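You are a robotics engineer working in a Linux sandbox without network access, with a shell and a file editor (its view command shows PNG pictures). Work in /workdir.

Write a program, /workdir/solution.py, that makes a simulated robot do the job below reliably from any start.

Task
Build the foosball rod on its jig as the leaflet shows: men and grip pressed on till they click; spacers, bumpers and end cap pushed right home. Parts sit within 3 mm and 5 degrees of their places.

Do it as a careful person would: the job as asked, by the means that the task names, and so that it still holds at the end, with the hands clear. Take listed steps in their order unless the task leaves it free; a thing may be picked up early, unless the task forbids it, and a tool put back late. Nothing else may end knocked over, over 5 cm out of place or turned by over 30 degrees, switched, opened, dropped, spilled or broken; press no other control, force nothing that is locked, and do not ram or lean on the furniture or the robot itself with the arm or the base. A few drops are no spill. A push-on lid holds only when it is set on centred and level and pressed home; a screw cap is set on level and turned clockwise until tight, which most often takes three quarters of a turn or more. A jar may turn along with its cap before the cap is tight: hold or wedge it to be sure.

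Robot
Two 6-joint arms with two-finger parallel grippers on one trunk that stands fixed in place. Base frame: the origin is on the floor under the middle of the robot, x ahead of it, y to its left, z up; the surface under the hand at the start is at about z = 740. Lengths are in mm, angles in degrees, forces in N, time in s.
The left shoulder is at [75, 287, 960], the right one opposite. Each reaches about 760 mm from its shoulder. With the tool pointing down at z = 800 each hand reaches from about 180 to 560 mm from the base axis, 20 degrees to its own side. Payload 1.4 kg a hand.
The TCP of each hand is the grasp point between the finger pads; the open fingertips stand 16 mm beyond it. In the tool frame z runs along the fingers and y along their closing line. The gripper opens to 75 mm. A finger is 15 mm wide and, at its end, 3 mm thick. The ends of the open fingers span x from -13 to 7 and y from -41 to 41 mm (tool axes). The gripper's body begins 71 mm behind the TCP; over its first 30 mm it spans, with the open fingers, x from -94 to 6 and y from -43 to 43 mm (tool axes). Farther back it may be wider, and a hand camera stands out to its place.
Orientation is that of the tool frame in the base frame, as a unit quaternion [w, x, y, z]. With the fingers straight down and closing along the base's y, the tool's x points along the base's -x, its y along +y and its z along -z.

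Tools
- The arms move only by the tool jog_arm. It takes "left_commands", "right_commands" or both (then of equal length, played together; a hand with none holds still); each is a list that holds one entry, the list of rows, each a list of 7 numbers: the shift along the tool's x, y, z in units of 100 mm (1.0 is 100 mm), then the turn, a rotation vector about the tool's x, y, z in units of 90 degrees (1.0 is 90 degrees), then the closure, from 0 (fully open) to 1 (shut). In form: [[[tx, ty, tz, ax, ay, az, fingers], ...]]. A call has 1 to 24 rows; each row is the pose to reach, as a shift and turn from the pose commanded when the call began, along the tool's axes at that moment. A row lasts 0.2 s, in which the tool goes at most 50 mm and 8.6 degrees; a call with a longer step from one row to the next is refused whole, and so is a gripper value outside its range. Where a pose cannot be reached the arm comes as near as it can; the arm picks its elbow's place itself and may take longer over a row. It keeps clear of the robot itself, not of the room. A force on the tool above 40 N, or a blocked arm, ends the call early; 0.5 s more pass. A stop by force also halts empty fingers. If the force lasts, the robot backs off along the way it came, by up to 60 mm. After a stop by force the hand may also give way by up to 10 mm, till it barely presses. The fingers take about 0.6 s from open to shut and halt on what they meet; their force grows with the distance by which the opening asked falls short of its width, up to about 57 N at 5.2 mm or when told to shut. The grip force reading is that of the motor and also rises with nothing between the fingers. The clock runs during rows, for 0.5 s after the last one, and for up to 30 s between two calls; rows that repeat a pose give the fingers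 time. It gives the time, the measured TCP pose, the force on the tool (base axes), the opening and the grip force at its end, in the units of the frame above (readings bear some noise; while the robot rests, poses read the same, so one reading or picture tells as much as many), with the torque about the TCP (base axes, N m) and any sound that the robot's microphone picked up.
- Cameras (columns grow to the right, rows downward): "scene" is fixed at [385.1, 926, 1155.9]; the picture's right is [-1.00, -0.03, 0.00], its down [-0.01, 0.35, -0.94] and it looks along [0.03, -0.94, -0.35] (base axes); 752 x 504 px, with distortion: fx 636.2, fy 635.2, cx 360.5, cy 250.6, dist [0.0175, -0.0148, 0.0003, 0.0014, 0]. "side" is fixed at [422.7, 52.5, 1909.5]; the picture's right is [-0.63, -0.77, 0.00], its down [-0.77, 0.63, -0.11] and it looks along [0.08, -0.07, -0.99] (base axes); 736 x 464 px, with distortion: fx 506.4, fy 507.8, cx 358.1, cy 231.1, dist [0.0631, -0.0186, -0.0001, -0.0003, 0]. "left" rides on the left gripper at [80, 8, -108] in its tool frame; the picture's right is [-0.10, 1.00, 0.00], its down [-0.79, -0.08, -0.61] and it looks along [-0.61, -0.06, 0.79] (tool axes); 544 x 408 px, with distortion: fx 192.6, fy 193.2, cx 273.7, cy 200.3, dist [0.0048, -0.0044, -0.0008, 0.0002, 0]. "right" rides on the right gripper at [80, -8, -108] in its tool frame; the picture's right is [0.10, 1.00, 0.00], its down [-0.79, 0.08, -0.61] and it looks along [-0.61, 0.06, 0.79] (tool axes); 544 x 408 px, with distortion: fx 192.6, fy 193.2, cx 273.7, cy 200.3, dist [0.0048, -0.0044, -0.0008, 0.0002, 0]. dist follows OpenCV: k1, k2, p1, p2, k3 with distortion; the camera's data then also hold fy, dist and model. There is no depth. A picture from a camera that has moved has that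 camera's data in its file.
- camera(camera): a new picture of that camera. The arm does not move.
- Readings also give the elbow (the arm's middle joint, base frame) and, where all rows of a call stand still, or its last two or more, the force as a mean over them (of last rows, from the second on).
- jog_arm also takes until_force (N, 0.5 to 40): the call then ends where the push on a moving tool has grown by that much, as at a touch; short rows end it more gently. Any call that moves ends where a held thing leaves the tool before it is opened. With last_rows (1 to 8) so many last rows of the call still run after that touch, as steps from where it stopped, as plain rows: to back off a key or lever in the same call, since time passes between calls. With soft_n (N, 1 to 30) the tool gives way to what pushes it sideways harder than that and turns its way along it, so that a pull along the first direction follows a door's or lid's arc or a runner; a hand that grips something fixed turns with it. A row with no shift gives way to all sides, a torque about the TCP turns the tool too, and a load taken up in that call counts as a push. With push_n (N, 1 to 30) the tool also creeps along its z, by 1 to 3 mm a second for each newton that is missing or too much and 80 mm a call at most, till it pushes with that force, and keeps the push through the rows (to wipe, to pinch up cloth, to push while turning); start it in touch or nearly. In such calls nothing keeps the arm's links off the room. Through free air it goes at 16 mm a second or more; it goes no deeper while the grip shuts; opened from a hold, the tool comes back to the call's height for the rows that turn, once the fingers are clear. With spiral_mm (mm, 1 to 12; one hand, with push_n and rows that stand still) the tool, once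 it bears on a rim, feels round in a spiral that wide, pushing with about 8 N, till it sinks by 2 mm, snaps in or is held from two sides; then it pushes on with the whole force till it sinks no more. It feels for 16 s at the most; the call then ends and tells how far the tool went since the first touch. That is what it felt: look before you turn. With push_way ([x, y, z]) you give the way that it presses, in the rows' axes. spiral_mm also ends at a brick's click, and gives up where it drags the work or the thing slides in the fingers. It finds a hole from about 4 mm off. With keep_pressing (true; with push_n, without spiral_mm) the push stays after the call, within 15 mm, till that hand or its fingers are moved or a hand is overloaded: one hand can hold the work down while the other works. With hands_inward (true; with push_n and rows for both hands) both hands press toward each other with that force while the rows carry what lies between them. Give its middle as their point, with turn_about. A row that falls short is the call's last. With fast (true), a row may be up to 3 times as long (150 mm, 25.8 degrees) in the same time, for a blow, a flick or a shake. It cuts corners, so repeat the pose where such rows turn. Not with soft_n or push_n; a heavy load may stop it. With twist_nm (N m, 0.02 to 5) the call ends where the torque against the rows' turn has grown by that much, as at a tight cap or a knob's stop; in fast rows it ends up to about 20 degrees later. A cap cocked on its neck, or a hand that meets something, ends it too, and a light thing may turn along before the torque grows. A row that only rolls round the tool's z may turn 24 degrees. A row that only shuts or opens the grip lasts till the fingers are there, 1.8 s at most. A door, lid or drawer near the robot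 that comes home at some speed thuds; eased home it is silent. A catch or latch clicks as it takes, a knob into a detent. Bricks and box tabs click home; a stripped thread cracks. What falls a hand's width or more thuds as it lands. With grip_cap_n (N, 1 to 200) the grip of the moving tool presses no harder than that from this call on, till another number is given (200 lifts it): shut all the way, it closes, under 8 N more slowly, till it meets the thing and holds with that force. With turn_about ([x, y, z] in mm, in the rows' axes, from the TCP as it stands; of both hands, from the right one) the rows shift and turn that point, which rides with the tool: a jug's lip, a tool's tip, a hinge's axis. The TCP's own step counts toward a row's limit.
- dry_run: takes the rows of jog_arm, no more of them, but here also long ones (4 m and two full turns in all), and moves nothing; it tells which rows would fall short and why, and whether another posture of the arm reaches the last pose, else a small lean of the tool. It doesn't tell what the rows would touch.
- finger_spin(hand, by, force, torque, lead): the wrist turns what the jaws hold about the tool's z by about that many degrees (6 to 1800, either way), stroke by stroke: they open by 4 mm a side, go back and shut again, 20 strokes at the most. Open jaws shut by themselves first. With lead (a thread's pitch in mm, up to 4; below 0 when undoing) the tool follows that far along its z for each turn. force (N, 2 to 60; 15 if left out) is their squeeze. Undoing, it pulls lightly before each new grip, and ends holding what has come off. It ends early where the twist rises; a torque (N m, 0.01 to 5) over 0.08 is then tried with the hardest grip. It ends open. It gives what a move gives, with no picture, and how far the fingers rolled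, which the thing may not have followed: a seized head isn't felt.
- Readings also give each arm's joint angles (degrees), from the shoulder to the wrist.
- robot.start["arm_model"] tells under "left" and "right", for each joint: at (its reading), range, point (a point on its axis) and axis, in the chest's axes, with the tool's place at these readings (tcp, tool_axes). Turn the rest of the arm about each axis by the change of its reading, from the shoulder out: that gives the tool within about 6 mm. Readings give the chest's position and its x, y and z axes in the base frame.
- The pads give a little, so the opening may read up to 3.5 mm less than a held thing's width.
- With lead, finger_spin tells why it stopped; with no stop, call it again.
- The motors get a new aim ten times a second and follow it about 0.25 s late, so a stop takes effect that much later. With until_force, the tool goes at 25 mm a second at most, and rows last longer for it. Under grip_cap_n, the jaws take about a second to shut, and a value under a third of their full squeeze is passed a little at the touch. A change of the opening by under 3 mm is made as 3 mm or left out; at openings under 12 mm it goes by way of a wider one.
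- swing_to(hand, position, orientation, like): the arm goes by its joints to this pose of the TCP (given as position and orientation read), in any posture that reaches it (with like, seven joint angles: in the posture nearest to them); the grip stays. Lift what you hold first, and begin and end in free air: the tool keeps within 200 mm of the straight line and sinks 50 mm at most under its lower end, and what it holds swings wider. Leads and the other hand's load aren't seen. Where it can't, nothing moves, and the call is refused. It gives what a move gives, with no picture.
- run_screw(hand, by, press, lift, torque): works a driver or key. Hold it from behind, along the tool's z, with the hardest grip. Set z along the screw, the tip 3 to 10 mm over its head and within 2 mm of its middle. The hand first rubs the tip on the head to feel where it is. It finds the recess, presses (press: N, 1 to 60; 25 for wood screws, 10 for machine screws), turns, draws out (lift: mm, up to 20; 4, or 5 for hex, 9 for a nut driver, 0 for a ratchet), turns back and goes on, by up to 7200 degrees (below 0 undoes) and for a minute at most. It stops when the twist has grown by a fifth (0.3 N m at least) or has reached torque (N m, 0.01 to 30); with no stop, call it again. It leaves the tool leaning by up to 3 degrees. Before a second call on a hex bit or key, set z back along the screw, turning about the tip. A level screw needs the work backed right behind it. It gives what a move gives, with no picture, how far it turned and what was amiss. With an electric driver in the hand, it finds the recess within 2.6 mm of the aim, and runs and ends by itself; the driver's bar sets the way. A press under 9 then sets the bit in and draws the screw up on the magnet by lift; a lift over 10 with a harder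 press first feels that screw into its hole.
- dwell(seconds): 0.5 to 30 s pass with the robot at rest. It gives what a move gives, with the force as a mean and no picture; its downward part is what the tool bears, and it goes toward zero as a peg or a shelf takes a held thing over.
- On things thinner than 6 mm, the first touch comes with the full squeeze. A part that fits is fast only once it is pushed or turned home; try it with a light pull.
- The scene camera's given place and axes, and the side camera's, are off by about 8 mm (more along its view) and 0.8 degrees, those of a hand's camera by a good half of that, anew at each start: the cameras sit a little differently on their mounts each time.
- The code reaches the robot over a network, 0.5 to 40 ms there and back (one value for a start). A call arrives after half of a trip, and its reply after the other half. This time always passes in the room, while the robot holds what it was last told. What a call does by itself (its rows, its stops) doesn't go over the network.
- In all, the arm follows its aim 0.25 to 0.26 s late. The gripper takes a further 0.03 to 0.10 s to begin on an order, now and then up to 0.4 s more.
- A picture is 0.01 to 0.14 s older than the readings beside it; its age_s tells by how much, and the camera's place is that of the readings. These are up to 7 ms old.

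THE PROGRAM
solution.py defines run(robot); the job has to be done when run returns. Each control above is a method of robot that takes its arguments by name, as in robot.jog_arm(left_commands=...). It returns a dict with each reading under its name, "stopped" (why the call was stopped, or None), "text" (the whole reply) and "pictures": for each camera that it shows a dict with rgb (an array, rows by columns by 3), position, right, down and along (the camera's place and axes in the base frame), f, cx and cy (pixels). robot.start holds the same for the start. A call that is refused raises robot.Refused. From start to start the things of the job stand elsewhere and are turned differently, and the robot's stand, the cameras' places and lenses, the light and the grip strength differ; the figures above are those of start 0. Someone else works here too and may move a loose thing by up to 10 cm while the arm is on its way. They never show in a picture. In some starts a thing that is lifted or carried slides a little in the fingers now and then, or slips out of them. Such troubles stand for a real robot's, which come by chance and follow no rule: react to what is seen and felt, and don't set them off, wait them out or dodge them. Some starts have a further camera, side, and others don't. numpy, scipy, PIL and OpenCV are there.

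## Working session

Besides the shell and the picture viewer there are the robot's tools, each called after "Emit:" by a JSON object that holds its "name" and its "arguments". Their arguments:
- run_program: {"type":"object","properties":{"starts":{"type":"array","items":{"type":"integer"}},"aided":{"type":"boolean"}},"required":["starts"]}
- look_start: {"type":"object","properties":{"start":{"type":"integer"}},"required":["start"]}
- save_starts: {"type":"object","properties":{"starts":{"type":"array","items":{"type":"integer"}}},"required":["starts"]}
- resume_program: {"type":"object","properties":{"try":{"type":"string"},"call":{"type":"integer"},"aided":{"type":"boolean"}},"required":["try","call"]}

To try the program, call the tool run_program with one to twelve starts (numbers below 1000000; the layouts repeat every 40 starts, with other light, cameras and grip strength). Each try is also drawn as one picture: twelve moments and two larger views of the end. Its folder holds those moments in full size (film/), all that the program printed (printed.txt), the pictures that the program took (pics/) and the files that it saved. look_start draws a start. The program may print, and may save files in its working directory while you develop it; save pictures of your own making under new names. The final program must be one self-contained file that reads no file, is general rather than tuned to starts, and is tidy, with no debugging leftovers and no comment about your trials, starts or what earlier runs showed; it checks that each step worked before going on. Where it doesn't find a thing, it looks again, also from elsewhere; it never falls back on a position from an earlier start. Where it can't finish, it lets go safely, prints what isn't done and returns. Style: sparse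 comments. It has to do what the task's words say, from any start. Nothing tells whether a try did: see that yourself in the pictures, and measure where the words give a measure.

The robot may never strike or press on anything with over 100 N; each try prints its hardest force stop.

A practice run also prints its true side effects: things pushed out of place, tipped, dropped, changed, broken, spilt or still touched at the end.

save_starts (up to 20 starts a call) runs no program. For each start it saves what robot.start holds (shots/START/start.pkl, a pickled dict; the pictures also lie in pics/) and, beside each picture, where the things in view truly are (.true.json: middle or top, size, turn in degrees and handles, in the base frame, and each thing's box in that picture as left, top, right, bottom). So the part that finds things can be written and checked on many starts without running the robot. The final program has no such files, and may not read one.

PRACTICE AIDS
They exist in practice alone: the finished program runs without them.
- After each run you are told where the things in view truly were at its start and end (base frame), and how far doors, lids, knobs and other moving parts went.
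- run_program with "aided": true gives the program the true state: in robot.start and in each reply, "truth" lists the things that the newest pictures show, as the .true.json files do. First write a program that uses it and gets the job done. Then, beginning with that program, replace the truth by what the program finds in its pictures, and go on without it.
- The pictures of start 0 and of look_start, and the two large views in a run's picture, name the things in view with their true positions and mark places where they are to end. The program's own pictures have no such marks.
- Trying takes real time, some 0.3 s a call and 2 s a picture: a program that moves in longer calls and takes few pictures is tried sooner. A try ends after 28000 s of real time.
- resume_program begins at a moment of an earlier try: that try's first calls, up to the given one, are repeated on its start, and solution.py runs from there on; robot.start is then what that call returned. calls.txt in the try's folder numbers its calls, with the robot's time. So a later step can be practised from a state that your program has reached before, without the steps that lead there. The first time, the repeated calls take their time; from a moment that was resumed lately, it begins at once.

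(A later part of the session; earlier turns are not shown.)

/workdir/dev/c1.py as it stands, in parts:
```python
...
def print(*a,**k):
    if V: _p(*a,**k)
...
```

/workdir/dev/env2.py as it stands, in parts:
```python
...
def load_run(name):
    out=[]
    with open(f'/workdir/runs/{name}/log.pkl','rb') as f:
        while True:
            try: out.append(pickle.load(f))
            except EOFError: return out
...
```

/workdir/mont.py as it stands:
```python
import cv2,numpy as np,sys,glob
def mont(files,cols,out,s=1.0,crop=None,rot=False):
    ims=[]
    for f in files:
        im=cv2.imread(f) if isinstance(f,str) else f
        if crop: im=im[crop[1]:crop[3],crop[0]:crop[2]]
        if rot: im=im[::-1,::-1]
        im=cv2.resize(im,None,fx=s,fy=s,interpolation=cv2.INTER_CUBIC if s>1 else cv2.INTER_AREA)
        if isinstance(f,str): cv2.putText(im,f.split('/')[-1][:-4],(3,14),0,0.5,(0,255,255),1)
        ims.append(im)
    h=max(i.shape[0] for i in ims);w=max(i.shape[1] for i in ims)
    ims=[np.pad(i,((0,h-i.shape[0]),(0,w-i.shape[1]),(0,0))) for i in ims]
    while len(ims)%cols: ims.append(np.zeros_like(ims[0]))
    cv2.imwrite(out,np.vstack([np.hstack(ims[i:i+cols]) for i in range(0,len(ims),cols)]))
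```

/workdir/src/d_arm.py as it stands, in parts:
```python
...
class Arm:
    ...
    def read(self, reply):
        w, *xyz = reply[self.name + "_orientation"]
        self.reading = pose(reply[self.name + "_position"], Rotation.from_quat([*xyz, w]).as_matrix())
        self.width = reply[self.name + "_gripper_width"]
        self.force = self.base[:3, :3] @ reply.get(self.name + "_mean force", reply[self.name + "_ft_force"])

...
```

```bash
cd /workdir; cat src/a_base.py src/e_plan.py
```

```text
"""Builds the foosball rod on its jig with two soft arms, guided by edge fits of known shapes."""
import functools
import itertools

import cv2
import numpy as np
from scipy import ndimage
from scipy.linalg import block_diag
from scipy.optimize import linear_sum_assignment
from scipy.spatial import ConvexHull
from scipy.spatial.transform import Rotation

EX, EY, EZ = np.eye(3)
ORIGIN = np.zeros(3)
SIDE = {"left": 1, "right": -1}
norm = np.linalg.norm


class Trouble(Exception):
    """A step did not go as it should."""


# ---------------------------------------------------------------- poses (mm, degrees; also in stacks)

def turn(vector):
    vector = np.radians(np.asarray(vector, float))
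    return Rotation.from_rotvec(vector.reshape(-1, 3)).as_matrix().reshape(vector.shape + (3,))


def rotvec(R):
    return np.degrees(Rotation.from_matrix(R[..., :3, :3].reshape(-1, 3, 3)).as_rotvec()).reshape(R.shape[:-2] + (3,))


def pose(p=ORIGIN, R=np.eye(3)):
    p = np.asarray(p, float)
    M = np.zeros(np.broadcast_shapes(p.shape[:-1], R.shape[:-2]) + (4, 4))
    M[..., :3, :3], M[..., :3, 3], M[..., 3, 3] = R[..., :3, :3], p, 1
    return M


def spin(axis, angle):
    return pose(R=turn(np.multiply.outer(angle, axis)))


def rx(angle):
    return spin(EX, angle)


def ry(angle):
    return spin(EY, angle)


def rz(angle):
    return spin(EZ, angle)


def place(M):
    return M[..., :3, 3]


def inv(M):
    R = np.swapaxes(M[..., :3, :3], -1, -2)
    return pose(-(R @ M[..., :3, 3:])[..., 0], R)


def carry(M, points):
    points = np.asarray(points, float)
    return points @ np.swapaxes(M[..., :3, :3], -1, -2) + (place(M) if points.ndim == 1 else place(M)[..., None, :])


def shifted(M, d):
    return pose(place(M) + d, M)


def twist(x, centre):
    """The motion that shifts by x[:3] and turns by x[3:] about centre."""
    R = turn(x[..., 3:6])
    return pose(centre + x[..., :3] - R @ centre, R)


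def gap(A, B):
    """Shift and turn, in world axes, that take pose B to pose A."""
    return np.concatenate([place(A) - place(B), rotvec(A @ inv(B))], -1)


def nudged(M, x):
    x = np.asarray(x, float)
    return pose(place(M) + x[..., :3], turn(x[..., 3:]) @ M[..., :3, :3])


def unit(v):
    return v / np.maximum(norm(v, axis=-1, keepdims=True), 1e-9)


def angle(x, y):
    return np.degrees(np.arctan2(y, x))


def wrap(a):
    return (a + 180) % 360 - 180


def cos(a):
    return np.cos(np.radians(a))


def sin(a):
    return np.sin(np.radians(a))


def spread(shift, tilt, axes=np.eye(3)):
    """Covariance of a twist from its standard deviations along the given axes."""
    A = np.kron(np.eye(2), axes[:3, :3])
    return A @ np.diag(np.r_[np.broadcast_to(shift, 3), np.broadcast_to(tilt, 3)] ** 2) @ A.T


def grid(*axes):
    return np.array(list(itertools.product(*axes)), float)


DOWN = ry(180)

# ---------------------------------------------------------------- arm kinematics

LIMITS = np.array([[-140, 140], [-80, 112], [20, 170], [-86, 86], [6, 174], [-116, 116]])


def links(q, s):
    """Frames of the six joints and of the tool, in the base frame; s is 1 for the left arm, -1 for the right."""
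    q = np.moveaxis(q, -1, 0)
    steps = (pose([60, 300 * s, 960], rz(-s * q[0])), pose([20, 0, 0], ry(q[1])), pose([0, 0, 264], ry(q[2] - 90)),
             pose([245, 0, 60], ry(q[3])), pose([74, 0, 0], rz(s * (q[4] - 90))), pose([35.3, 0, 0], rx(-s * q[5])),
             pose([131, 0, -44], ry(90)))
    return list(itertools.accumulate(steps, np.matmul))


def joint_axes(frames, s):
    return np.stack([F[..., :3, :3] @ a for F, a in zip(frames, (-s * EZ, EY, EY, EY, s * EZ, -s * EX))], -2)


def joints(M, s):
    """Joint angles, elbow up, for a tool pose, and the mm of reach to spare."""
    wx, wy, wz = np.moveaxis(carry(M, [-44, 0, -166.3]) - [60, 300 * s, 960], -1, 0)
    yaw = angle(wx, wy)
    R = rz(-yaw) @ M
    pitch, swing = angle(R[..., 0, 2], -R[..., 2, 2]), np.degrees(np.arcsin(np.clip(R[..., 1, 2], -1, 1)))
    x, z = np.hypot(wx, wy) - 20 - 74 * cos(pitch), wz + 74 * sin(pitch)
    d, fore = np.hypot(x, z), np.hypot(245, 60)
    bend = np.degrees(np.arccos(np.clip((d * d - 264 ** 2 - fore ** 2) / (2 * 264 * fore), -1, 1)))
    shoulder = angle(z, x) - angle(264 + fore * cos(bend), fore * sin(bend))
    elbow = bend + angle(245, 60)
    R = rz(-swing) @ ry(-pitch) @ R
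    return np.stack([-s * yaw, shoulder, elbow, wrap(pitch - shoulder - elbow + 90), 90 + s * swing,
                     -s * angle(R[..., 1, 1], R[..., 2, 1])], -1), 264 + fore - d


# ---------------------------------------------------------------- room for the hand

PIVOT = np.array([0, 0, 9.0])  # where the pads bear on a held thing


def skin(corners, step):
    """Points on the faces of an axis-parallel box."""
    low, high = corners.min(0), corners.max(0)
    points = grid(*(np.linspace(a, b, int((b - a) / step) + 2) for a, b in zip(low, high)))
    return points[((points == low) | (points == high)).any(1)]


def finger_points(width):
    z, share, s, outer = grid((16, 13, 9, 4, -2, -9, -17, -27, -37, -47, -58), np.linspace(0, 1, 7), (-1, 1), (0, 1)).T
    back, thick = -6.2 - 1.19 * (16 - z), 1.7 + 0.275 * (16 - z)
    return np.c_[7 + share * (back - 7), s * (width / 2 + outer * thick), z]


def body_points(width):
    wide = max(43, width / 2 + 27)
    return np.r_[skin(box(-94, 7, -wide, wide, -101, -62), 22), skin(box(68, 94, -20, 20, -122, -95), 14),
                 skin(box(-80, -8, -35, 35, -200, -120), 45)]


class Relief:
    """The heights of the table and what stands on it, on a millimetre grid, with the leaflet as a slope behind the jig."""

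    CORNER = np.array([-400, -760])

    def __init__(self, bodies):
        self.top, self.maps = np.zeros((1520, 760), np.float32), {}
        self.top[:, :TABLE_EDGE - 3 - self.CORNER[0]] = -200
        for p in sorted((carry(M, p) for shape, M in bodies for p in shape.parts), key=lambda p: p[:, 2].max()):
            outline = cv2.convexHull(np.round((p[:, :2] - self.CORNER) * 8).astype(np.int32))
            cv2.fillConvexPoly(self.top, outline, float(p[:, 2].max()), shift=3)
        behind = self.top[360:-360, 145 - self.CORNER[0]:]
        behind[:] = np.maximum(behind, np.minimum(np.arange(behind.shape[1]) * 2.2, 330))

    def clearance(self, points, margin):
        """How far the lowest of the points is over whatever lies within margin mm of it."""
        if margin not in self.maps:
            form = cv2.MORPH_ELLIPSE if margin < 5 else cv2.MORPH_RECT
            self.maps[margin] = cv2.dilate(self.top, cv2.getStructuringElement(form, (2 * margin + 1,) * 2))
        x, y = (np.clip(points[..., k] - self.CORNER[k] + 0.5, 0, self.top.shape[1 - k] - 1).astype(np.int32) for k in (0, 1))
        return (points[..., 2] - self.maps[margin][y, x]).min(-1)

    def crowding(self, tools, width):
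        """A cost that grows as the hand at each pose nears other things and is infinite where it would hit them."""
        fingers, body = carry(tools, finger_points(width)), carry(tools, body_points(width))
        return (np.where((self.clearance(fingers, 0) < -0.5) | (self.clearance(body, 8) < 4), np.inf, 0)
                + 0.8 * (self.clearance(fingers, 2) < -0.5) + 0.2 * (self.clearance(fingers, 4) < -0.5))


def tool_at(tip, lean, yaw=0, tilt=0):
    """Tool poses with the middle of the fingertips at tip, leaning away from the camera, tilted sideways and turned."""
    return pose(tip, rz(yaw) @ rx(tilt) @ ry(-np.asarray(lean, float)) @ DOWN) @ pose([-0.4, 0, -16])


def upward(tool):
    """The steepest way that keeps the jaws on either side of what is between them."""
    return unit(EZ - tool[:3, 1] * tool[2, 1])


def access(arm, tools, relief, openings):
    """The cost of bringing the open hand down to each pose."""
    cost = np.where(place(tools @ arm.mount)[..., 2] > 0, arm.strain(tools), np.inf)
    good = np.isfinite(cost)
    if good.any():
        cost[good] += arm.strain(shifted(tools[good], EZ * 40))
    openings = np.broadcast_to(openings, cost.shape)
    for opening in np.unique(openings):
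        good = np.isfinite(cost) & (openings == opening)
        if good.any():
            cost[good] += relief.crowding(tools[good], opening)
    return cost


class Grasps:
    """Ways to take a thing: tool poses in its frame, costs, openings, and which of them suit its fitting."""

    def __init__(self, *families):
        columns = zip(*([tools, *np.broadcast_arrays(*rest, tools[:, 0, 0])[:3]] for tools, *rest in families))
        self.tools, self.costs, self.openings, self.final = map(np.concatenate, columns)


def shell_grasps(kind):
    """Best across the torso with the camera over the foot, clear of walls and rod; else askew, by legs or foot, or from another side."""
    floor = MIDDLES[kind][2] - 7
    lean = np.array([0, 6, 12, 20, 28, 35, 41, 46, 50, 54, 58])
    x = -1 + 0 * lean if kind == "plain" else np.interp(lean, (0, 35, 50), (-18, -11.5, -10.5))
    tips = np.c_[x, 0 * x, floor + (1.5 if kind == "plain" else 2.5) + 6.6 * sin(lean)]
    families = [(tool_at(tips, lean), np.abs(lean - 20) / 100 + extra, opening, True) for opening, extra in ((44, 0), (37, 0.5))]
    for roll, x, width, extra in ((0, -4, 30, 0.1), (0, -36, 20, 0.8), (0, -66, 22, 1.6), (180, -4, 30, 0.6), (180, 8, 30, 0.6),
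                                  (180, -66, 22, 1), (90, -4, 14, 0.6), (-90, -4, 14, 0.6)):
        for skew in (0, 20, 35, 50):
            lean, yaw, way = grid((-35, -20, -10, 0, 12, 25, 36, 45, 50), (0, 180), {-skew, skew}).T
            tips = np.c_[x + 0 * lean, 0 * lean, floor + 1.5 + 6.6 * np.abs(sin(lean))]
            opening = min(75, round((width + 16 * sin(skew)) / cos(skew) + 11))
            tools = twist(np.r_[ORIGIN, roll * EX], MIDDLES[kind]) @ tool_at(tips, lean, yaw + way)
            families.append((tools, np.abs(lean - 10) / 100 + extra + skew / 15, opening, False))
    return Grasps(*families)


def tube_grasps(kind):
    """Across the sides, at a slant to the axis that is small for fitting; else, for a ring, by its faces."""
    shape, ways = SHAPES[kind], []
    for slant, lead, cost in ((10, 0.4, 0), (0, 0.4, 0.1), (20, 0.4, 0.1), (-15, 0.4, 1), (30, 0.4, 1), (40, 0.2, 1.2), (50, 0.2, 1.5),
                              (40, 0.7, 1.6), (50, 0.7, 1.9), (70, 0.2, 3), (90, 0.2, 3), (70, 0.9, 3.3), (90, 0.9, 3.3)):
        tip = pose([-7 * cos(slant), 0, shape.half * (1 - lead) - 6.6 * cos(slant)], ry(slant - 90))
        ways.append((tip, cost, 2 * shape.radius, slant <= 50))
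        ways.append((rx(180) @ tip, cost + 0.5 * (not shape.bore), 2 * shape.radius, slant <= (50 if shape.bore else 10)))
    if shape.bore:
        ways += [(rx(flip) @ pose([-2, 0, 0], ry(-90) @ rz(90)), 3, 2 * shape.half, False) for flip in (0, 180)]
    return Grasps(*((rz(np.arange(0, 360, 15)) @ tip @ pose([-0.4, 0, -16]), cost + tight, round(width + room), suits)
                    for tip, cost, width, suits in ways for room, tight in ((14, 0), (7, 0.5))))


def pushed(M, middle, point, way, length):
    """The poses, 5 mm apart, of a thing on the table that is pushed at a point and turns on its friction."""
    poses = []
    for k in range(length // 5):
        lever = np.cross(EZ, point + 5 * k * way - middle)
        spin = 5 * lever @ way / (30 ** 2 + lever @ lever)
        shift = 5 * way - spin * lever
        M, middle = twist(np.r_[shift, np.degrees(spin) * EZ], middle) @ M, middle + shift
        poses.append(M)
    return np.array(poses)


def as_gripped(kind, M):
    """How a thing at M in the tool's frame lies once the jaws have squared it; a tube's mouth leads and its x points to the hand."""
    if kind in MIDDLES:
        across = M[:3, 1 + np.abs(M[1, 1:3]).argmax()]
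        axis = np.cross(across, EY * np.sign(across[1]))
        M = twist(np.r_[ORIGIN, unit(axis) * np.degrees(np.arcsin(norm(axis)))], PIVOT) @ M
        return shifted(M, -EY * carry(M, MIDDLES[kind])[1])
    axis = M[:3, 2]
    if abs(axis[1]) > 0.7:
        return pose(place(M) * [1, 0, 1], np.c_[-EZ, -EX, EY])
    axis = unit(axis * [1, 0, 1])
    if SHAPES[kind].bore and axis[0] + 0.3 * axis[2] < 0:
        axis = -axis
    y = EY if axis[0] + 0.3 * axis[2] > 0 else -EY
    return pose(place(M) * [1, 0, 1], np.c_[np.cross(y, axis), y, axis])


def on_rod(s, y, roll):
    """Poses of a tube on that side of the rod, its z inward and its x leaning from upright toward the robot."""
    return pose(np.multiply.outer(y, s * EY) + AXIS * EZ, ry(-np.asarray(roll, float)) @ pose(R=np.c_[EZ, -s * EX, -s * EY]))


GRASPS = {kind: tube_grasps(kind) if kind in TUBES else shell_grasps(kind) for kind in SHAPES if kind != "rod"}
BARE = Relief([])


def hand_points(arm):
    """Points on the hand and what it holds, in the tool's frame."""
    points = [finger_points(max(arm.width, arm.opening))[::3], body_points(75)]
    return np.vstack(points + ([carry(arm.in_hand, arm.held.shape.hull)] if arm.held else []))


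def route(arm, M, relief):
    """Poses that lead up, across and down to M, high enough to pass over everything."""
    here, points = arm.goal, hand_points(arm)
    # Round things bounce and roll away if they fall, so they are carried low and slowly.
    pace, room = (22, 13) if arm.held and arm.held.kind in TUBES else (40, 22)
    qa, qb = arm.solve(here)[0], arm.solve(M)[0]
    count = int(max(norm(place(M) - place(here)), np.abs(qb - qa).max() * 5.7) / pace) + 2
    share = (0.5 - 0.5 * cos(np.arange(count + 1) * 180 / count)) * 0.4 + np.linspace(0, 0.6, count + 1)
    path = pose(place(here) + np.outer(share, place(M) - place(here)), arm.model(qa + np.outer(share, qb - qa), arm.errors))
    lack = room - relief.clearance(carry(path, points), 16)
    if lack.max() > 0:
        path[:, 2, 3] = np.maximum(path[:, 2, 3], (path[:, 2, 3] + lack)[lack > 0].max())
    up, down = (int(d / 22 + 0.8) for d in (path[0, 2, 3] - here[2, 3], path[-1, 2, 3] - M[2, 3]))
    return [*(between(here, path[0], up) if up else []), *path, *([path[-1], *between(path[-1], M, down)] if down else []), M, M]


def viewpoint(arm, point, distance, relief, yaws=(0, -30, 30)):
    """A tool pose whose camera sees the point from as steeply above as the arm allows."""
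    lean, yaw, far = grid(np.arange(-15, 46, 7.5), yaws, (1, 1.2)).T
    R = rz(yaw) @ ry(-lean) @ DOWN
    sight = R[:, :3, :3] @ arm.mount[:3, :3] @ unit(np.array([0, -0.33, 1]))
    tools = pose(point - sight * (distance * far)[:, None] - R[:, :3, :3] @ place(arm.mount), R)
    cost = arm.strain(tools) + np.abs(lean) / 40 + np.abs(yaw - yaws[0]) / 150 + (far - 1) * 3
    cost[relief.clearance(carry(tools, hand_points(arm)), 16) < 15] = np.inf
    return tools[cost.argmin()] if np.isfinite(cost.min()) else None
```

```bash
cd /workdir; ls runs | tail -15; ls runs/032_start105; grep -n "Trouble\|restage\|spacer at\|shove\|STOP" runs/032_start105/log.txt | head -40; cat dev/z_dev.py; cat dev/env2.py
```

```text
029_start57
030_start73
031_start53
032_start102
032_start103
032_start104
032_start105
032_start106
032_start107
032_start108
032_start109
032_start116
032_start122
032_start123
032_start124
calls.txt
cp101.pkl
cp128.pkl
cp147.pkl
cp171.pkl
cp188.pkl
cp233.pkl
cp25.pkl
cp259.pkl
cp282.pkl
cp307.pkl
cp334.pkl
cp352.pkl
cp390.pkl
cp426.pkl
cp430.pkl
cp467.pkl
cp499.pkl
cp51.pkl
cp527.pkl
cp565.pkl
cp605.pkl
cp654.pkl
cp73.pkl
film
film.png
log.pkl
log.txt
pics
printed.txt
solution.py
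200:restage plain at [-32. 435.  14.] left grasp 31 cost 1.2
243:restage striped at [  -0. -343.   -0.] right grasp 31 cost 1.2
408:restage striped at [-180. -158.    1.] right grasp 31 cost 1.0
466:spacer at [-185.  365.   29.] [ 0. -1. -0.] left grasp 108 cost 0.7
502:spacer at [-156. -413.    8.] [-0.  0.  1.] right grasp 439 cost 1.1
507:Trouble with the right spacer: the spacer isn't where it was expected.
535:spacer at [-157. -413.    8.] [ 0.  0. -1.] right grasp 401 cost 1.1
543:Trouble with the right spacer: the hand doesn't get where it should.
563:spacer at [-156. -413.    8.] [-0.  0. -1.] right grasp 401 cost 1.1
571:Trouble with the right spacer: the hand doesn't get where it should.
591:spacer at [-156. -413.    8.] [-0.  0. -1.] right grasp 400 cost 1.1
596:Trouble with the right spacer: the spacer isn't where it was expected.
629:spacer at [-157. -413.    8.] [-0. -0.  1.] right grasp 454 cost 1.1
634:Trouble with the right spacer: the spacer isn't where it was expected.
667:spacer at [-157. -413.    8.] [-0. -0.  1.] right grasp 437 cost 1.1
674:Trouble with the right spacer: the spacer isn't where it was expected.
707:spacer at [-157. -413.    8.] [-0. -0.  1.] right grasp 453 cost 1.1
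714:Trouble with the right spacer: the spacer isn't where it was expected.


# ---- dev only: recorder and checkpoints
import pickle as _pk, time as _time, os as _os, traceback as _tb
np.set_printoptions(precision=2, suppress=True, linewidth=200)
_print = print
_LOG = None
def print(*a, **k):
    global _LOG
    if _LOG is None: _LOG = open('log.txt', 'w')
    _print(*a, **k, file=_LOG, flush=True)
    if a and str(a[0]).startswith(('Trouble', 'Stopped', 'Not done', '== end', 'Traceback')): _print(*[str(x)[-300:] for x in a])
class Recorder:
    def __init__(self, robot):
        self._r, self.start, self.n, self.t = robot, robot.start, 0, 0
        self.Refused = robot.Refused
        self.f = open('log.pkl', 'wb'); _pk.dump(('start', {}, dict(robot.start)), self.f)
    def __getattr__(self, name):
        if name.startswith('_'): raise AttributeError(name)
        def call(**kw):
            self.n += 1
            r = getattr(self._r, name)(**kw)
            _pk.dump((name, kw, dict(r)), self.f); self.f.flush()
            self.t = r.get('time', self.t)
            for line in r['text'].split('\n'):
                if 'heard' in line: print('    HEARD', self.n, line[:120])
            if name == 'camera': print(f'    [pic {self.n}]', end='')
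            return r
        return call
REC = None
class _P(_pk.Pickler):
    def persistent_id(self, o):
        if isinstance(o, Recorder): return 'robot'
        if isinstance(o, Shape): return ([k for k in SHAPES if SHAPES[k] is o] + ['rod'])[0]
        if isinstance(o, type) and o.__name__ in ('Job', 'Arm', 'Thing', 'View'): return 'C' + o.__name__
class _U(_pk.Unpickler):
    def persistent_load(self, k):
        return REC if k == 'robot' else globals()[k[1:]] if k[0] == 'C' else SHAPES[k]
def checkpoint(job, _=None):
    if REC is None: return
    print(f'== checkpoint {REC.n} t={REC.t} cpu={_time.process_time():.0f}')
    with open(f'cp{REC.n}.pkl', 'wb') as f: _P(f).dump(job)
def restore(path):
    job = _U(open(path, 'rb')).load()
    for a in job.arms:
        if not hasattr(a, 'span'): a.span = 0
    if not hasattr(job, 'checked'): job.checked = False
    return job
_run = run
def run(robot):
    global REC
    REC = Recorder(robot)
    try:
        (globals().get('experiment') or _run)(REC)
    except Exception:
        print(_tb.format_exc()[-1500:])
    print(f'== end {REC.n} t={REC.t} cpu={_time.process_time():.0f}')
def true_of(arm, word, near=None):
    if 'truth' not in REC.start and not AIDED: return ''
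    r = REC.camera(camera=arm.name)
    things = r.get('truth') or []
    if isinstance(things, dict): things = things.get('things', [])
    J = JIG_AT if JIG_AT is not None else place(inv(arm.base))
    return [(np.array(t['centre']) - J, t['tilt']) for t in things if word in t['name'] and (near is None or norm(np.array(t['centre']) - J - near) < 90)]
AIDED, JIG_AT = False, None
import glob as _g
for _f in sorted(_g.glob('/workdir/src/[a-y]_*.py')):
    exec(compile(open(_f).read(),_f,'exec'))
import pickle,json,glob,time,sys,os
sys.path.insert(0,'/workdir')
from mont import mont
np.set_printoptions(precision=2,suppress=True,linewidth=170)
def overlay(view,bodies,others=(),s=2,crop=None,most=4000,spacing=1.5,gain=1):
    im=cv2.resize(np.ascontiguousarray(np.clip(view.rgb[...,::-1]*float(gain),0,255).astype(np.uint8)),None,fx=s,fy=s,interpolation=cv2.INTER_CUBIC)
    if bodies:
        e=Edges(view,bodies,others,spacing=spacing,most=most)
        for (u,v),sd in zip(e.uv,e.sides):
            x,y=int(round((u+.5)*s-.5)),int(round((v+.5)*s-.5))
            im[y:y+1+(s>2.5),x:x+1+(s>2.5)]=(255,255,0) if sd.max()<=1 else (0,255,0)
    if crop: im=im[int(crop[1]*s):int(crop[3]*s),int(crop[0]*s):int(crop[2]*s)]
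    return im
def truth(start):
    out={}
    for f in glob.glob(f'/workdir/shots/{start%40}/pics/*.true.json'):
        for t in json.load(open(f))['things']: out[(t['name'],tuple(t['centre']))]=t
    return list(out.values())
def jig_truth(start):
    rod=[t for t in truth(start) if 'spare' in t['name']][0]['centre']
    return np.array([rod[0]-84,rod[1],740])
def shot(n): return pickle.load(open(f'/workdir/shots/{n}/start.pkl','rb'))
def load_log(run):
    out=[]
    with open(glob.glob(f'/workdir/runs/{run}*/log.pkl')[0],'rb') as f:
        while True:
            try: out.append(pickle.load(f))
            except EOFError: return out
class Replay:
    """Feeds recorded replies; motion calls skip to the last motion before the next picture."""
    class Refused(Exception): pass
    def __init__(self,log,at=0): self.log,self.n,self.start=log,at,log[0][2]
    def camera(self,camera):
        self.n+=1
        while self.log[self.n][0]!='camera': self.n+=1
        return self.log[self.n][2]
    def jog_arm(self,**k):
        if self.log[self.n+1][0]!='camera': self.n+=1
        m=self.n
        while self.log[m][0]=='camera': m-=1
        return self.log[m][2]
def checkpoint(*a): pass
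def tube_errors(things,n):
    out=[]
    for t in things:
        if t.kind in ('spacer','bumper','cap'):
            u=min((u for u in truth(n) if t.kind in u['name']),key=lambda u:norm(u['centre']-jig_truth(n)-place(t.pose)))
            out.append(f"{t.kind[0]}{(place(t.pose)+jig_truth(n)-u['centre']).round()} {np.degrees(np.arccos(abs(t.pose[2,2]))):.0f}/{min(u['tilt'],180-u['tilt'])}")
    return ' '.join(out)
import pickle as _pk
class _U(_pk.Unpickler):
    def persistent_load(self, k): return None if k == 'robot' else globals()[k[1:]] if k[0] == 'C' else SHAPES[k]
    def find_class(self,m,n): return globals()[n] if n in ('Job','Arm','Thing','View','Relief') else super().find_class(m,n)
def restore(run,n): return _U(open(glob.glob(f'/workdir/runs/{run}*/cp{n}.pkl')[0],'rb')).load()
def load_run(name):
    out=[]
    with open(f'/workdir/runs/{name}/log.pkl','rb') as f:
        while True:
            try: out.append(pickle.load(f))
            except EOFError: return out
def restore_run(name,n): return _U(open(f'/workdir/runs/{name}/cp{n}.pkl','rb')).load()
def view_at(log,job,k):
    """posed view of call k, using the arm model in job"""
    name,kw,r=log[k]; arm=[a for a in job.arms if a.name==kw['camera']][0]
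    v=View(r['pictures'][arm.name]); q=joints(v.pose@inv(arm.told_mount),arm.s)[0]
    m=k
    while log[m][0]=='camera' : m-=1
    arm.pose_view(v,q,log[m][2][arm.name+'_gripper_width']); return v
def views018(n):
    name=f'018_start{n}'; log=load_run(name)
    job=restore_run(name,13); far=[view_at(log,job,k) for k in (3,5,7,9,11,13)]
    near=[view_at(log,restore_run(name,k),k) for k in (15,17,19,21,23,25)]
    return job,far,near
S018=(2,4,8,19,21,27,29,36)
```

```bash
cd /workdir; grep -n "Trouble\|restage\|striped at\|shove\|STOP" runs/032_start103/log.txt | head -40; cat dev/c1.py
```

```text
187:restage plain at [-145.  488.   14.] left grasp 31 cost 1.1
230:restage striped at [  35. -396.   -1.] right grasp 3 cost 0.7
283:striped at [-153. -275.] 4 right grasp 3 -> 1
308:striped at [-150.  -93.] -18 left grasp 3 -> 4
333:striped at [-135. -219.] -0 right grasp 4 -> 2
358:striped at [-153. -172.] 8 left grasp 6 -> 3
365:Trouble with the striped shells: the hand doesn't get where it should.
380:striped at [-151. -173.] 8 left grasp 5 -> 3
387:Trouble with the striped shells: the hand doesn't get where it should.
402:striped at [-151. -173.] 8 left grasp 8 -> 3
409:Trouble with the striped shells: the hand doesn't get where it should.
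424:striped at [-151. -174.] 9 left grasp 4 -> 3
455:striped at [ -48. -417.] 102 right grasp 11 -> 0
# offline planner test with true poses
exec(open('/workdir/dev/env2.py').read())
V='-v' in sys.argv; _p=print
def print(*a,**k):
    if V: _p(*a,**k)
class R0:
    class Refused(Exception): pass
    def __init__(s,n): s.start=shot(n)
class Sim(Job):
    log=None
    def pick(self,arm,thing,grasp,opening):
        self.log.append(f"{thing.kind[:2]}{arm.name[0]}"); arm.held=thing; arm.in_hand=arm.taken=as_gripped(thing.kind,inv(grasp)); arm.goal=thing.pose@grasp
        self.worst=min(self.worst,arm.solve(arm.goal)[1])
    def take(self,arm,thing,grasp,opening): self.pick(arm,thing,grasp,opening)
    def put_down(self,arm,spot):
        t=arm.held; t.pose=spot if t.kind in TUBES else laid_flat(t.kind,spot); arm.held=None; self.log[-1]+='~' if t.kind in TUBES or spot[2,2]>0.99 else '^'
    def seat_shell(self,arm,seat):
        self.worst=min(self.worst,arm.solve(seat@inv(arm.in_hand))[1])
        arm.held.pose,arm.held.fitted,arm.held=seat,True,None
    def fit_rod(self):
        try: Job.fit_rod(self)
        except StopIteration: self.rod.fitted,self.rod.pose=True,ROD_SEAT
    def travel(self,arm,*a):
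        if not self.rod.fitted: raise StopIteration
    def plan(self,thing,d): thing.pose=d; self.log.append('SHOVE')
    def thread(self,arm):
        roll,cost=self.threading(arm,arm.held.kind,arm.in_hand,ROD_END+arm.held.shape.half+25); self.log[-1]+=f'{cost:.0f}'; return roll
    def drive(self,arm,end,firmly):
        t=arm.held; t.pose=on_rod(arm.s,end,0); t.fitted=firmly; arm.held=None; raise StopIteration
Arm.view=lambda s:None
Arm.locate=lambda s,*a:None
def sim(n,seed=0):
    job=Sim(R0(n)); J=jig_truth(n); job.log=[]; job.worst=999; rng=np.random.default_rng(seed*100+n)
    for a in job.arms:
        a.base=inv(pose(J)); 
        if seed: a.errors[6:18]=rng.standard_normal(12)*ARM_ERRORS[6:18]*0.8
        a.stay()
    for u in truth(n):
        c=np.array(u['centre'])-J; w=u['name']
        if 'shell' in w:
            k=w.split()[0]; job.things.append(Thing(k,pose(c,rz(u['yaw']+90))@pose(-MIDDLES[k])))
        for k in ('spacer','bumper','cap'):
            if k in w:
                s=np.sign(c[1]); inc=norm(c-np.array(CRADLES[k])*[1,s,1])<4
                a=-s*EY if inc else np.array([0,sin(u['tilt']),cos(u['tilt'])]) if 0<u['tilt']%180<60 else np.array([-sin(u['tilt'])*sin(u['yaw']),sin(u['tilt'])*cos(u['yaw']),cos(u['tilt'])]) if u['tilt'] in (90,180,0) else np.array([0,1.,0])
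                job.things.append(Thing(k,along(c,a)))
    job.things.append(Thing('grip',along(np.array(CRADLES['grip'])*[1,-1,1],EY)))
    return job
def play_out(job,until=None):
    for _ in range(45):
        if not job.undone() or job.undone()[0][0]==until: return 'ok'
        try: job.undone()[0][1]()
        except StopIteration: pass
        except Trouble as t: return f'FAIL {job.undone()[0][0]}: {t}'
    return 'LOOP '+job.undone()[0][0]
if sys.argv[0].endswith('c1.py'):
    args=[a for a in sys.argv[1:] if a[0]!='-']
    for n in map(int,args[1:]):
        t0=time.time(); job=sim(n,int(args[0])); r=play_out(job)
        _p(n,int(jig_truth(n)[0]),r,f'{time.time()-t0:.0f}s spare {job.worst:.0f} n={len(job.log)} stage={sum("~" in l for l in job.log)}+{sum("^" in l for l in job.log)}',' '.join(l for l in job.log if V or l[:2] not in ('pl','st')),flush=True)
```

```bash
cd /workdir; sed -n 356,430p runs/032_start103/log.txt | cut -c1-170; sed -n 500,545p runs/032_start105/log.txt | cut -c1-170
```

```text
    [pic 291]    look right 0.52 900 [ 0.3  0.6  0.2 -0.   0.1  0. ] sd [0.15 0.15 0.12]
== checkpoint 291 t=441.5 cpu=41
striped at [-153. -172.] 8 left grasp 6 -> 3
    travel [-0.2 36.3  8.9  3.2  3.1  0.3]
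    [pic 294]    look left 0.49 900 [-0.2 -0.2  1.1 -0.1 -0.1 -0.1] sd [0.42 0.42 0.33]
    refind 0.66 310 [ 0.8 -1.  -1.3 -0.  -0.6 -0.3]
    [pic 296]    look left 0.49 900 [-0.1  0.  -0.  -0.  -0.  -0. ] sd [0.36 0.36 0.28]
    refind 0.66 304 [ 0.7  0.  -0.5  0.  -0.3  0.2]
    settle 2 [[16.2, -33.6, -45.1]]
Trouble with the striped shells: the hand doesn't get where it should.
== checkpoint 298 t=452.7 cpu=42
    travel [-23.2  -6.6  58.3   7.9   0.8   1.8]
    [pic 306]    look left 0.57 900 [-0.6 -0.   0.1  0.1  0.1 -0.1] sd [0.58 0.55 0.44]
    travel [-3.9 -0.8 -0.4  0.1  0.2 -0. ]
    [pic 308]    look left 0.55 900 [-0.  -0.4  0.1  0.1  0.1 -0. ] sd [0.47 0.36 0.48]
    travel [-1.  -0.6 -0.1  0.1  0.4  0.2]
    [pic 310]    look left 0.58 900 [-0.1  0.1  0.1  0.1  0.  -0. ] sd [0.5  0.37 0.6 ]
    travel [ 0.   1.   0.   0.2  0.2 -0.2]
    [pic 312]    look right 0.56 900 [-0.5  0.3 -0.1  0.   0.   0.1] sd [0.44 0.4  0.3 ]
    travel [ 0.4 -0.2  0.7 -0.1  0.   0.1]
    [pic 314]    look right 0.54 900 [ 0.3 -0.9 -0.2 -0.   0.  -0.1] sd [0.47 0.38 0.48]
    travel [-1.5 -0.8 -1.3  0.   0.3 -0.2]
    [pic 316]    look right 0.55 900 [ 0.1 -0.4 -0.2  0.1  0.   0.1] sd [0.51 0.41 0.61]
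missing []
striped at [-151. -173.] 8 left grasp 5 -> 3
    travel [ 0.  -1.4  1.   0.1  0.2  0. ]
    [pic 319]    look left 0.49 900 [ 0.2 -0.3  1.  -0.1 -0.   0. ] sd [0.25 0.41 0.27]
    refind 0.70 225 [-0.4  0.4 -0.4 -0.5 -0.4 -0.3]
    [pic 321]    look left 0.49 900 [ 0.1 -0.2 -0.1  0.   0.   0. ] sd [0.22 0.35 0.24]
    refind 0.71 240 [ 0.3  0.1 -0.2 -0.1 -0.2 -0.1]
    settle 2 [[13.8, 3.8, -37.5]]
Trouble with the striped shells: the hand doesn't get where it should.
== checkpoint 323 t=486.1 cpu=45
    travel [-18.7 -10.8  45.9   0.   -0.1  -0.1]
    [pic 331]    look left 0.55 900 [ 0.  -0.7 -0.1 -0.   0.  -0.1] sd [0.53 0.5  0.37]
    travel [-1.5  1.1  1.2  0.2  0.1  0.3]
    [pic 333]    look left 0.57 900 [-0.3 -0.1 -0.1  0.1  0.1 -0. ] sd [0.46 0.35 0.48]
    travel [ 0.3  1.1 -1.3  0.3  0.2  0. ]
    [pic 335]    look left 0.58 900 [-0.4 -0.1  0.3  0.1  0.  -0. ] sd [0.5  0.36 0.6 ]
    travel [-1.6  0.3  0.5  0.3 -0.   0.1]
    [pic 337]    look right 0.56 900 [-0.1  0.1 -0.1 -0.1  0.   0.1] sd [0.44 0.4  0.3 ]
    travel [ 0.2  0.5  0.7  0.  -0.3 -0.2]
    [pic 339]    look right 0.54 900 [ 0.1 -0.1 -0.2 -0.   0.  -0. ] sd [0.47 0.37 0.47]
    travel [-0.3 -2.1 -1.2 -0.1  0.2 -0.1]
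    [pic 341]    look right 0.53 900 [ 0.3 -0.5 -0.2  0.1  0.   0. ] sd [0.51 0.43 0.62]
missing []
striped at [-151. -173.] 8 left grasp 8 -> 3
    travel [  7.6 112.1  22.1  10.8  12.4   3.3]
    [pic 344]    look left 0.48 900 [ 0.2  0.5  0.2  0.  -0.1  0. ] sd [0.41 0.43 0.37]
    refind 0.64 377 [ 0.7 -1.2  0.  -0.3  0.4  0.7]
    [pic 346]    look left 0.48 900 [-0. -0.  0. -0. -0. -0.] sd [0.36 0.37 0.32]
    refind 0.64 377 [ 0.1 -0.  -0.  -0.1  0.   0. ]
    settle 2 [[12.8, -110.4, -55.1]]
Trouble with the striped shells: the hand doesn't get where it should.
== checkpoint 348 t=519.0 cpu=47
    travel [-50.3 -96.9  27.3  27.6 -26.7   2.4]
    [pic 356]    look left 0.52 900 [0.3 1.1 0.4 0.3 0.  0.1] sd [0.5  0.51 0.41]
    travel [-1.8  1.7 -2.1  0.7  0.   0.5]
    [pic 358]    look left 0.56 900 [ 0.2 -0.   0.1  0.1  0.   0. ] sd [0.46 0.34 0.47]
    travel [-0.8  1.  -2.3  0.2  0.3  0.3]
    [pic 360]    look left 0.58 900 [-0.3 -0.3  0.1 -0.   0.  -0. ] sd [0.5  0.36 0.59]
    travel [-0.8  0.5 -0.1  0.4 -0.   0.3]
    [pic 362]    look right 0.56 900 [-0.3  0.5  0.1 -0.   0.   0.1] sd [0.44 0.4  0.29]
    travel [ 1.8 -2.1  0.1 -0.4 -0.1 -0.2]
    [pic 364]    look right 0.54 900 [ 0.3 -0.5  0.1 -0.   0.  -0. ] sd [0.47 0.37 0.47]
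    travel [-1.7 -2.  -1.  -0.3  0.2 -0. ]
    [pic 366]    look right 0.53 900 [ 0.1  0.2 -0.2  0.1  0.   0.1] sd [0.51 0.43 0.61]
missing []
striped at [-151. -174.] 9 left grasp 4 -> 3
    travel [-2.3 -0.7 -0.3  0.1 -0.  -0.1]
    [pic 369]    look left 0.50 900 [-0.2 -0.4  0.3 -0.  -0.1 -0. ] sd [0.23 0.39 0.27]
    refind 0.71 224 [-0.9  1.2 -0.1  0.  -0.3 -0.5]
    [pic 371]    look left 0.51 900 [ 1.3  1.3  0.  -0.1  0.1  0.2] sd [0.26 0.35 0.21]
    refind 0.65 265 [ 0.8 -0.2  0.   0.2 -0.5  0.1]
    settle 1 [[0.6, 0.5, 1.0]]
    left at [ -0.6 260.6  47.2] True
== checkpoint 426 t=597.4 cpu=56
spacer at [-156. -413.    8.] [-0.  0.  1.] right grasp 439 cost 1.1
    travel [-0.5  0.7  0.4  0.2 -0.3  0.2]
    [pic 428]    travel [ 6.6  4.2 29.   3.5  0.8 -1.3]
    [pic 430]    look right 0.57 900 [-0.4 -0.4  0.5  0.   0.3 -0. ] sd [0.36 0.16 0.28]
    refind 0.00 3 [0. 0. 0. 0. 0. 0.]
Trouble with the right spacer: the spacer isn't where it was expected.
== checkpoint 430 t=605.9 cpu=56
    travel [ 0.2  0.2 -1.3  0.2  0.3 -0. ]
    [pic 438]    look left 0.54 900 [-0.6 -0.8  0.4  0.1  0.2 -0.1] sd [0.44 0.4  0.3 ]
    travel [ 0.3  1.7  2.   0.3 -0.2  0.2]
    [pic 440]    look left 0.54 900 [-0.2  0.  -0.1  0.   0.1  0.1] sd [0.49 0.36 0.47]
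    travel [ 0.5  1.  -1.2  0.2  0.2  0.3]
    [pic 442]    look left 0.56 900 [-0.2 -0.  -0.2 -0.   0.   0. ] sd [0.52 0.37 0.6 ]
    travel [-0.5 -0.7 -2.1 -0.6 -0.2  0.2]
    [pic 444]    look right 0.56 900 [-0.2 -0.5  0.2 -0.2 -0.   0.1] sd [0.43 0.39 0.3 ]
    travel [ 1.2 -2.2  2.4 -0.6 -0.3 -0.2]
    [pic 446]    look right 0.55 900 [ 0.  -0.6  0.3 -0.   0.   0. ] sd [0.47 0.37 0.49]
    travel [-0.6 -1.1 -0.7 -0.3  0.2 -0.1]
    [pic 448]    look right 0.53 900 [ 0.2 -0.2 -0.1  0.   0.   0.1] sd [0.51 0.41 0.62]
    travel [-0.8  0.1  1.1 -0.1  0.   0.1]
    [pic 450]    look right 0.54 900 [ 0.6 -0.2  0.   0.1  0.1  0.2] sd [0.19 0.16 0.29]
    travel [ 0.2 -0.9  1.8 -0.3  0.1 -0.1]
    [pic 452]    look right 0.55 900 [ 1.2 -0.4  0.4 -0.   0.1  0.1] sd [0.28 0.28 0.42]
   threaded spacer -1 252.0 -0.54 fit 0.09 -3.3
   tube [-168. -412.   12.] spacer [-157. -413.   13.] [-0.25 -0.31  0.92] area 210 fit 0.60 248
    travel [ 1.6  1.7  2.2 -0.1 -0.4  0. ]
    [pic 454]    look right 0.52 342 [-0.   0.1  1.5 -0.2  0.2  0. ] sd [0.27 0.25 0.32]
    travel [-1.1  0.7  0.   0.2  0.2  0.1]
    [pic 456]    look right 0.53 840 [-0.1  0.2  0.1  0.   0.  -0.1] sd [0.23 0.24 0.44]
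    travel [ 1.1 -0.3 -0.   0.  -0.4 -0. ]
    [pic 458]    look right 0.55 413 [-0.2  0.3  1.1 -0.3 -0.1 -0.2] sd [0.25 0.24 0.34]
   tube [-148. -412.   12.] spacer [-157. -413.    9.] [ 0.01  0.   -1.  ] area 323 fit 0.64 283
missing []
spacer at [-157. -413.    8.] [ 0.  0. -1.] right grasp 401 cost 1.1
    travel [-0.4  0.3 -0.   0.  -0.2 -0.1]
    [pic 460]    travel [11.1  4.8 31.5  5.   1.7 -1.5]
    [pic 463]    look right 0.55 900 [-0.8 -0.1  0.4  0.   0.2 -0. ] sd [0.36 0.18 0.28]
    refind 0.63 28 [ 0.2  0.4  0.1  0.6  0.1 -0.7]
    [pic 465]    look right 0.57 900 [-0.  -0.1  0.4  0.   0.1  0. ] sd [0.31 0.17 0.24]
    refind 0.57 28 [ 0.4 -0.   0.1  0.8  0.2 -0.3]
    settle 2 [[6.2, -0.9, -50.1]]
Trouble with the right spacer: the hand doesn't get where it should.
== checkpoint 467 t=661.9 cpu=61
    travel [-1.  -1.5  0.6 -0.1 -0.  -0. ]
```

```bash
cd /workdir; cat > /tmp/a.py <<'E'
exec(open('/workdir/dev/env2.py').read())
for name,ks in (('032_start103',(293,295,297,298,318,320,322,343,345,368,370,372)),('032_start105',(429,461,462,464,466))):
    log=load_run(name)
    for k in ks:
        n,kw,r=log[k]
        if n=='camera': continue
        arm='left' if 'left_commands' in kw else 'right'
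        t=r['text']
        print(name,k,arm,[l[:230] for l in t.split('\n') if not l.split(':')[0].startswith(('left_','right_','chest','time','picture'))], r[arm+'_position'], r[arm+'_joint angles'], r[arm+'_elbow'], r[('right' if arm=='left' else 'left')+'_position'])
E
python3 /tmp/a.py
```

```text
032_start103 293 left ["left hand out of reach, approached as far as the arm can: row 16 (row 16: the arm would meet the robot's body; short by 12.0 mm and 2.0 degrees)", "left joints allow a turn about the tool's z of: [200.0, -40.0]"] [306.1, -126.5, 830.5] [67.9, 51.2, 0.0, 67.1, 54.4, 127.3, 74.8] [144.8, 91.1, 1125.1] [279.3, -389.4, 951.2]
032_start103 295 left ["left hand out of reach, approached as far as the arm can: row 1 (row 1: the arm would meet the robot's body; short by 40.0 mm and 5.0 degrees)", "left joints allow a turn about the tool's z of: [200.0, -40.0]"] [306.0, -126.5, 830.3] [67.9, 51.2, 0.0, 67.1, 54.4, 127.3, 74.8] [144.8, 91.1, 1125.1] [279.3, -389.4, 951.2]
032_start103 297 left ["left hand out of reach, approached as far as the arm can: row 1 (row 1: the arm would meet the robot's body; short by 5.0 mm and 1.0 degrees)", "left joints allow a turn about the tool's z of: [200.0, -40.0]"] [305.6, -127.6, 829.8] [67.9, 51.4, 0.0, 66.9, 54.4, 127.3, 74.8] [145.0, 90.1, 1125.0] [279.3, -389.4, 951.2]
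032_start103 298 left ["left hand out of reach, approached as far as the arm can: row 1 (row 1: the arm would meet the robot's body; short by 4.0 mm and 1.0 degrees)", "left joints allow a turn about the tool's z of: [200.0, -40.0]"] [306.5, -127.7, 830.2] [67.9, 51.4, 0.0, 66.8, 54.4, 127.3, 74.8] [145.0, 90.1, 1125.0] [279.3, -389.4, 951.2]
032_start103 318 left ["left joints allow a turn about the tool's z of: [60.0, -40.0]"] [309.2, -164.7, 824.3] [68.1, 58.6, 0.0, 54.2, 57.3, 124.2, 75.3] [150.8, 72.0, 1098.0] [279.1, -391.7, 950.1]
032_start103 320 left ["left hand out of reach, approached as far as the arm can: row 1 (row 1: the arm would meet the robot's body; short by 13.0 mm and 0.0 degrees)", "left joints allow a turn about the tool's z of: [50.0, -40.0]"] [309.3, -165.0, 824.0] [68.1, 58.6, 0.0, 54.2, 57.2, 124.2, 75.4] [150.8, 72.0, 1098.0] [279.1, -391.7, 950.1]
032_start103 322 left ["left hand out of reach, approached as far as the arm can: row 1 (row 1: the arm would meet the robot's body; short by 6.0 mm and 0.0 degrees)", "left joints allow a turn about the tool's z of: [50.0, -40.0]"] [309.7, -164.9, 823.3] [68.1, 58.6, 0.0, 54.4, 57.0, 124.2, 75.3] [152.0, 72.1, 1097.9] [279.0, -391.7, 950.1]
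032_start103 343 left ["left hand out of reach, approached as far as the arm can: row 15 (row 15: the arm would meet the robot's body; short by 28.0 mm and 4.0 degrees)", "left joints allow a turn about the tool's z of: [200.0, 0.0]"] [310.4, -50.3, 836.5] [65.1, 41.9, 0.0, 83.7, 52.8, 131.9, 72.2] [143.0, 122.1, 1155.9] [280.3, -391.6, 949.9]
032_start103 345 left ["left hand out of reach, approached as far as the arm can: row 1 (row 1: the arm would meet the robot's body; short by 39.0 mm and 6.0 degrees)", "left joints allow a turn about the tool's z of: [200.0, 0.0]"] [310.4, -50.4, 836.6] [65.1, 41.9, 0.0, 83.7, 52.8, 131.9, 72.2] [143.0, 122.1, 1155.9] [280.3, -391.5, 949.9]
032_start103 368 left ["left joints allow a turn about the tool's z of: [50.0, -40.0]"] [310.6, -163.3, 823.7] [65.8, 58.7, 0.0, 52.8, 58.6, 117.1, 73.9] [161.0, 75.8, 1097.2] [279.3, -388.8, 952.9]
032_start103 370 left ["left joints allow a turn about the tool's z of: [190.0, -40.0]"] [323.0, -160.0, 784.3] [64.4, 61.5, 0.0, 56.7, 50.9, 117.1, 72.0] [169.1, 72.9, 1086.1] [279.3, -388.8, 952.9]
032_start103 372 left ["left joints allow a turn about the tool's z of: [190.0, -40.0]"] [324.9, -160.7, 783.8] [64.3, 61.7, 0.0, 56.4, 50.8, 117.1, 71.8] [170.0, 73.1, 1084.9] [279.3, -388.8, 952.9]
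032_start105 429 right ["right hand out of reach, approached as far as the arm can: row 18 (row 18: the arm would meet the robot's body; short by 7.0 mm and 4.0 degrees)", "right joints allow a turn about the tool's z of: [0.0, -70.0]"] [321.5, -394.2, 831.6] [-41.6, -1.4, 0.0, 163.6, -24.8, 44.0, -33.2] [70.0, -309.0, 1224.0] [482.6, 285.1, 839.6]
032_start105 461 right ["right hand out of reach, approached as far as the arm can: row 20 (row 20: the arm would meet the robot's body; short by 10.0 mm and 6.0 degrees)", "right joints allow a turn about the tool's z of: [0.0, -60.0]"] [325.0, -390.4, 834.5] [-37.9, -4.1, 0.0, 165.3, -27.6, 50.4, -25.0] [61.2, -300.9, 1223.0] [363.7, 458.5, 932.9]
032_start105 462 right ["right joints allow a turn about the tool's z of: [0.0, -60.0]"] [325.0, -390.4, 834.5] [-37.9, -4.1, 0.0, 165.3, -27.6, 50.4, -25.0] [61.2, -300.9, 1223.0] [363.7, 458.5, 932.9]
032_start105 464 right ["right hand out of reach, approached as far as the arm can: row 1 (row 1: the arm would meet the robot's body; short by 20.0 mm and 2.0 degrees)", "right joints allow a turn about the tool's z of: [0.0, -60.0]"] [324.0, -389.9, 830.4] [-38.0, -2.9, 0.0, 166.1, -29.9, 50.4, -25.2] [64.9, -303.9, 1223.8] [363.7, 458.5, 932.9]
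032_start105 466 right ["right joints allow a turn about the tool's z of: [140.0, -60.0]"] [326.0, -390.3, 826.0] [-36.4, -1.8, 0.0, 165.7, -30.2, 52.9, -25.2] [69.0, -307.1, 1224.0] [363.6, 458.6, 932.9]
```

```bash
cd /workdir; cat > /tmp/a.py <<'E'
exec(open('/workdir/dev/env2.py').read())
import re
out=[]
for d in sorted(glob.glob('runs/0[23]*')):
    name=d[5:]
    if not os.path.exists(d+'/log.pkl') or int(name[:3])<23: continue
    try: log=load_run(name)
    except Exception as e: print(name,e); continue
    last=-9
    for k,(n,kw,r) in enumerate(log):
        if n!='jog_arm': continue
        for l in r['text'].split('\n'):
            if 'out of reach' in l:
                arm=l.split()[0]
                out.append((name,k,arm,l[l.index('('):],r[arm+'_position'],r[arm+'_joint angles']))
                if k>last+6: print(name,k,arm,l[l.index('('):][:110],r[arm+'_position'],np.delete(r[arm+'_joint angles'],2).round())
                last=k
    del log
E
timeout 550 python3 /tmp/a.py
```

```text
032_start103 293 left (row 16: the arm would meet the robot's body; short by 12.0 mm and 2.0 degrees) [306.1, -126.5, 830.5] [ 68.  51.  67.  54. 127.  75.]
032_start103 305 left (row 8: joint 4 at its end (1 is at the shoulder); short by 11.0 mm and 2.0 degrees) [341.7, 124.9, 986.7] [31. 26. 71. 88. 98. 35.]
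032_start103 320 left (row 1: the arm would meet the robot's body; short by 13.0 mm and 0.0 degrees) [309.3, -165.0, 824.0] [ 68.  59.  54.  57. 124.  75.]
032_start103 343 left (row 15: the arm would meet the robot's body; short by 28.0 mm and 4.0 degrees) [310.4, -50.3, 836.5] [ 65.  42.  84.  53. 132.  72.]
032_start103 355 left (row 2: joint 4 at its end (1 is at the shoulder); short by 17.0 mm and 5.0 degrees) [317.0, 33.4, 959.5] [ 57.  35.  68.  88. 128.  65.]
032_start105 429 right (row 18: the arm would meet the robot's body; short by 7.0 mm and 4.0 degrees) [321.5, -394.2, 831.6] [-42.  -1. 164. -25.  44. -33.]
032_start105 461 right (row 20: the arm would meet the robot's body; short by 10.0 mm and 6.0 degrees) [325.0, -390.4, 834.5] [-38.  -4. 165. -28.  50. -25.]
032_start105 471 right (row 2: the arm would meet the robot's body; short by 26.0 mm and 2.0 degrees) [322.9, -393.7, 855.5] [-37. -12. 161. -13.  53. -25.]
032_start105 494 right (row 17: the arm would meet the robot's body; short by 10.0 mm and 6.0 degrees) [324.3, -389.4, 831.8] [-38.  -3. 166. -30.  51. -24.]
032_start105 503 right (row 2: the arm would meet the robot's body; short by 28.0 mm and 2.0 degrees) [323.9, -389.2, 835.2] [-36.  -6. 164. -22.  53. -25.]
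032_start105 564 right (row 18: the arm would meet the robot's body; short by 7.0 mm and 4.0 degrees) [321.9, -393.9, 834.3] [-41.  -3. 163. -23.  45. -33.]
032_start105 602 right (row 19: the arm would meet the robot's body; short by 10.0 mm and 6.0 degrees) [324.2, -390.1, 832.8] [-38.  -4. 166. -29.  52. -24.]
032_start105 642 right (row 20: the arm would meet the robot's body; short by 11.0 mm and 6.0 degrees) [323.9, -390.5, 835.9] [-38.  -5. 166. -27.  50. -25.]
032_start106 195 left (row 8: the arm would meet the robot's body; short by 7.0 mm and 0.0 degrees) [322.2, 147.5, 824.3] [ 41.   2. 149.  -5. 117.  30.]
032_start106 208 left (row 8: joint 4 at its end (1 is at the shoulder); short by 8.0 mm and 6.0 degrees) [397.8, 221.7, 1014.3] [12. 26. 64. 88. 92. 11.]
```

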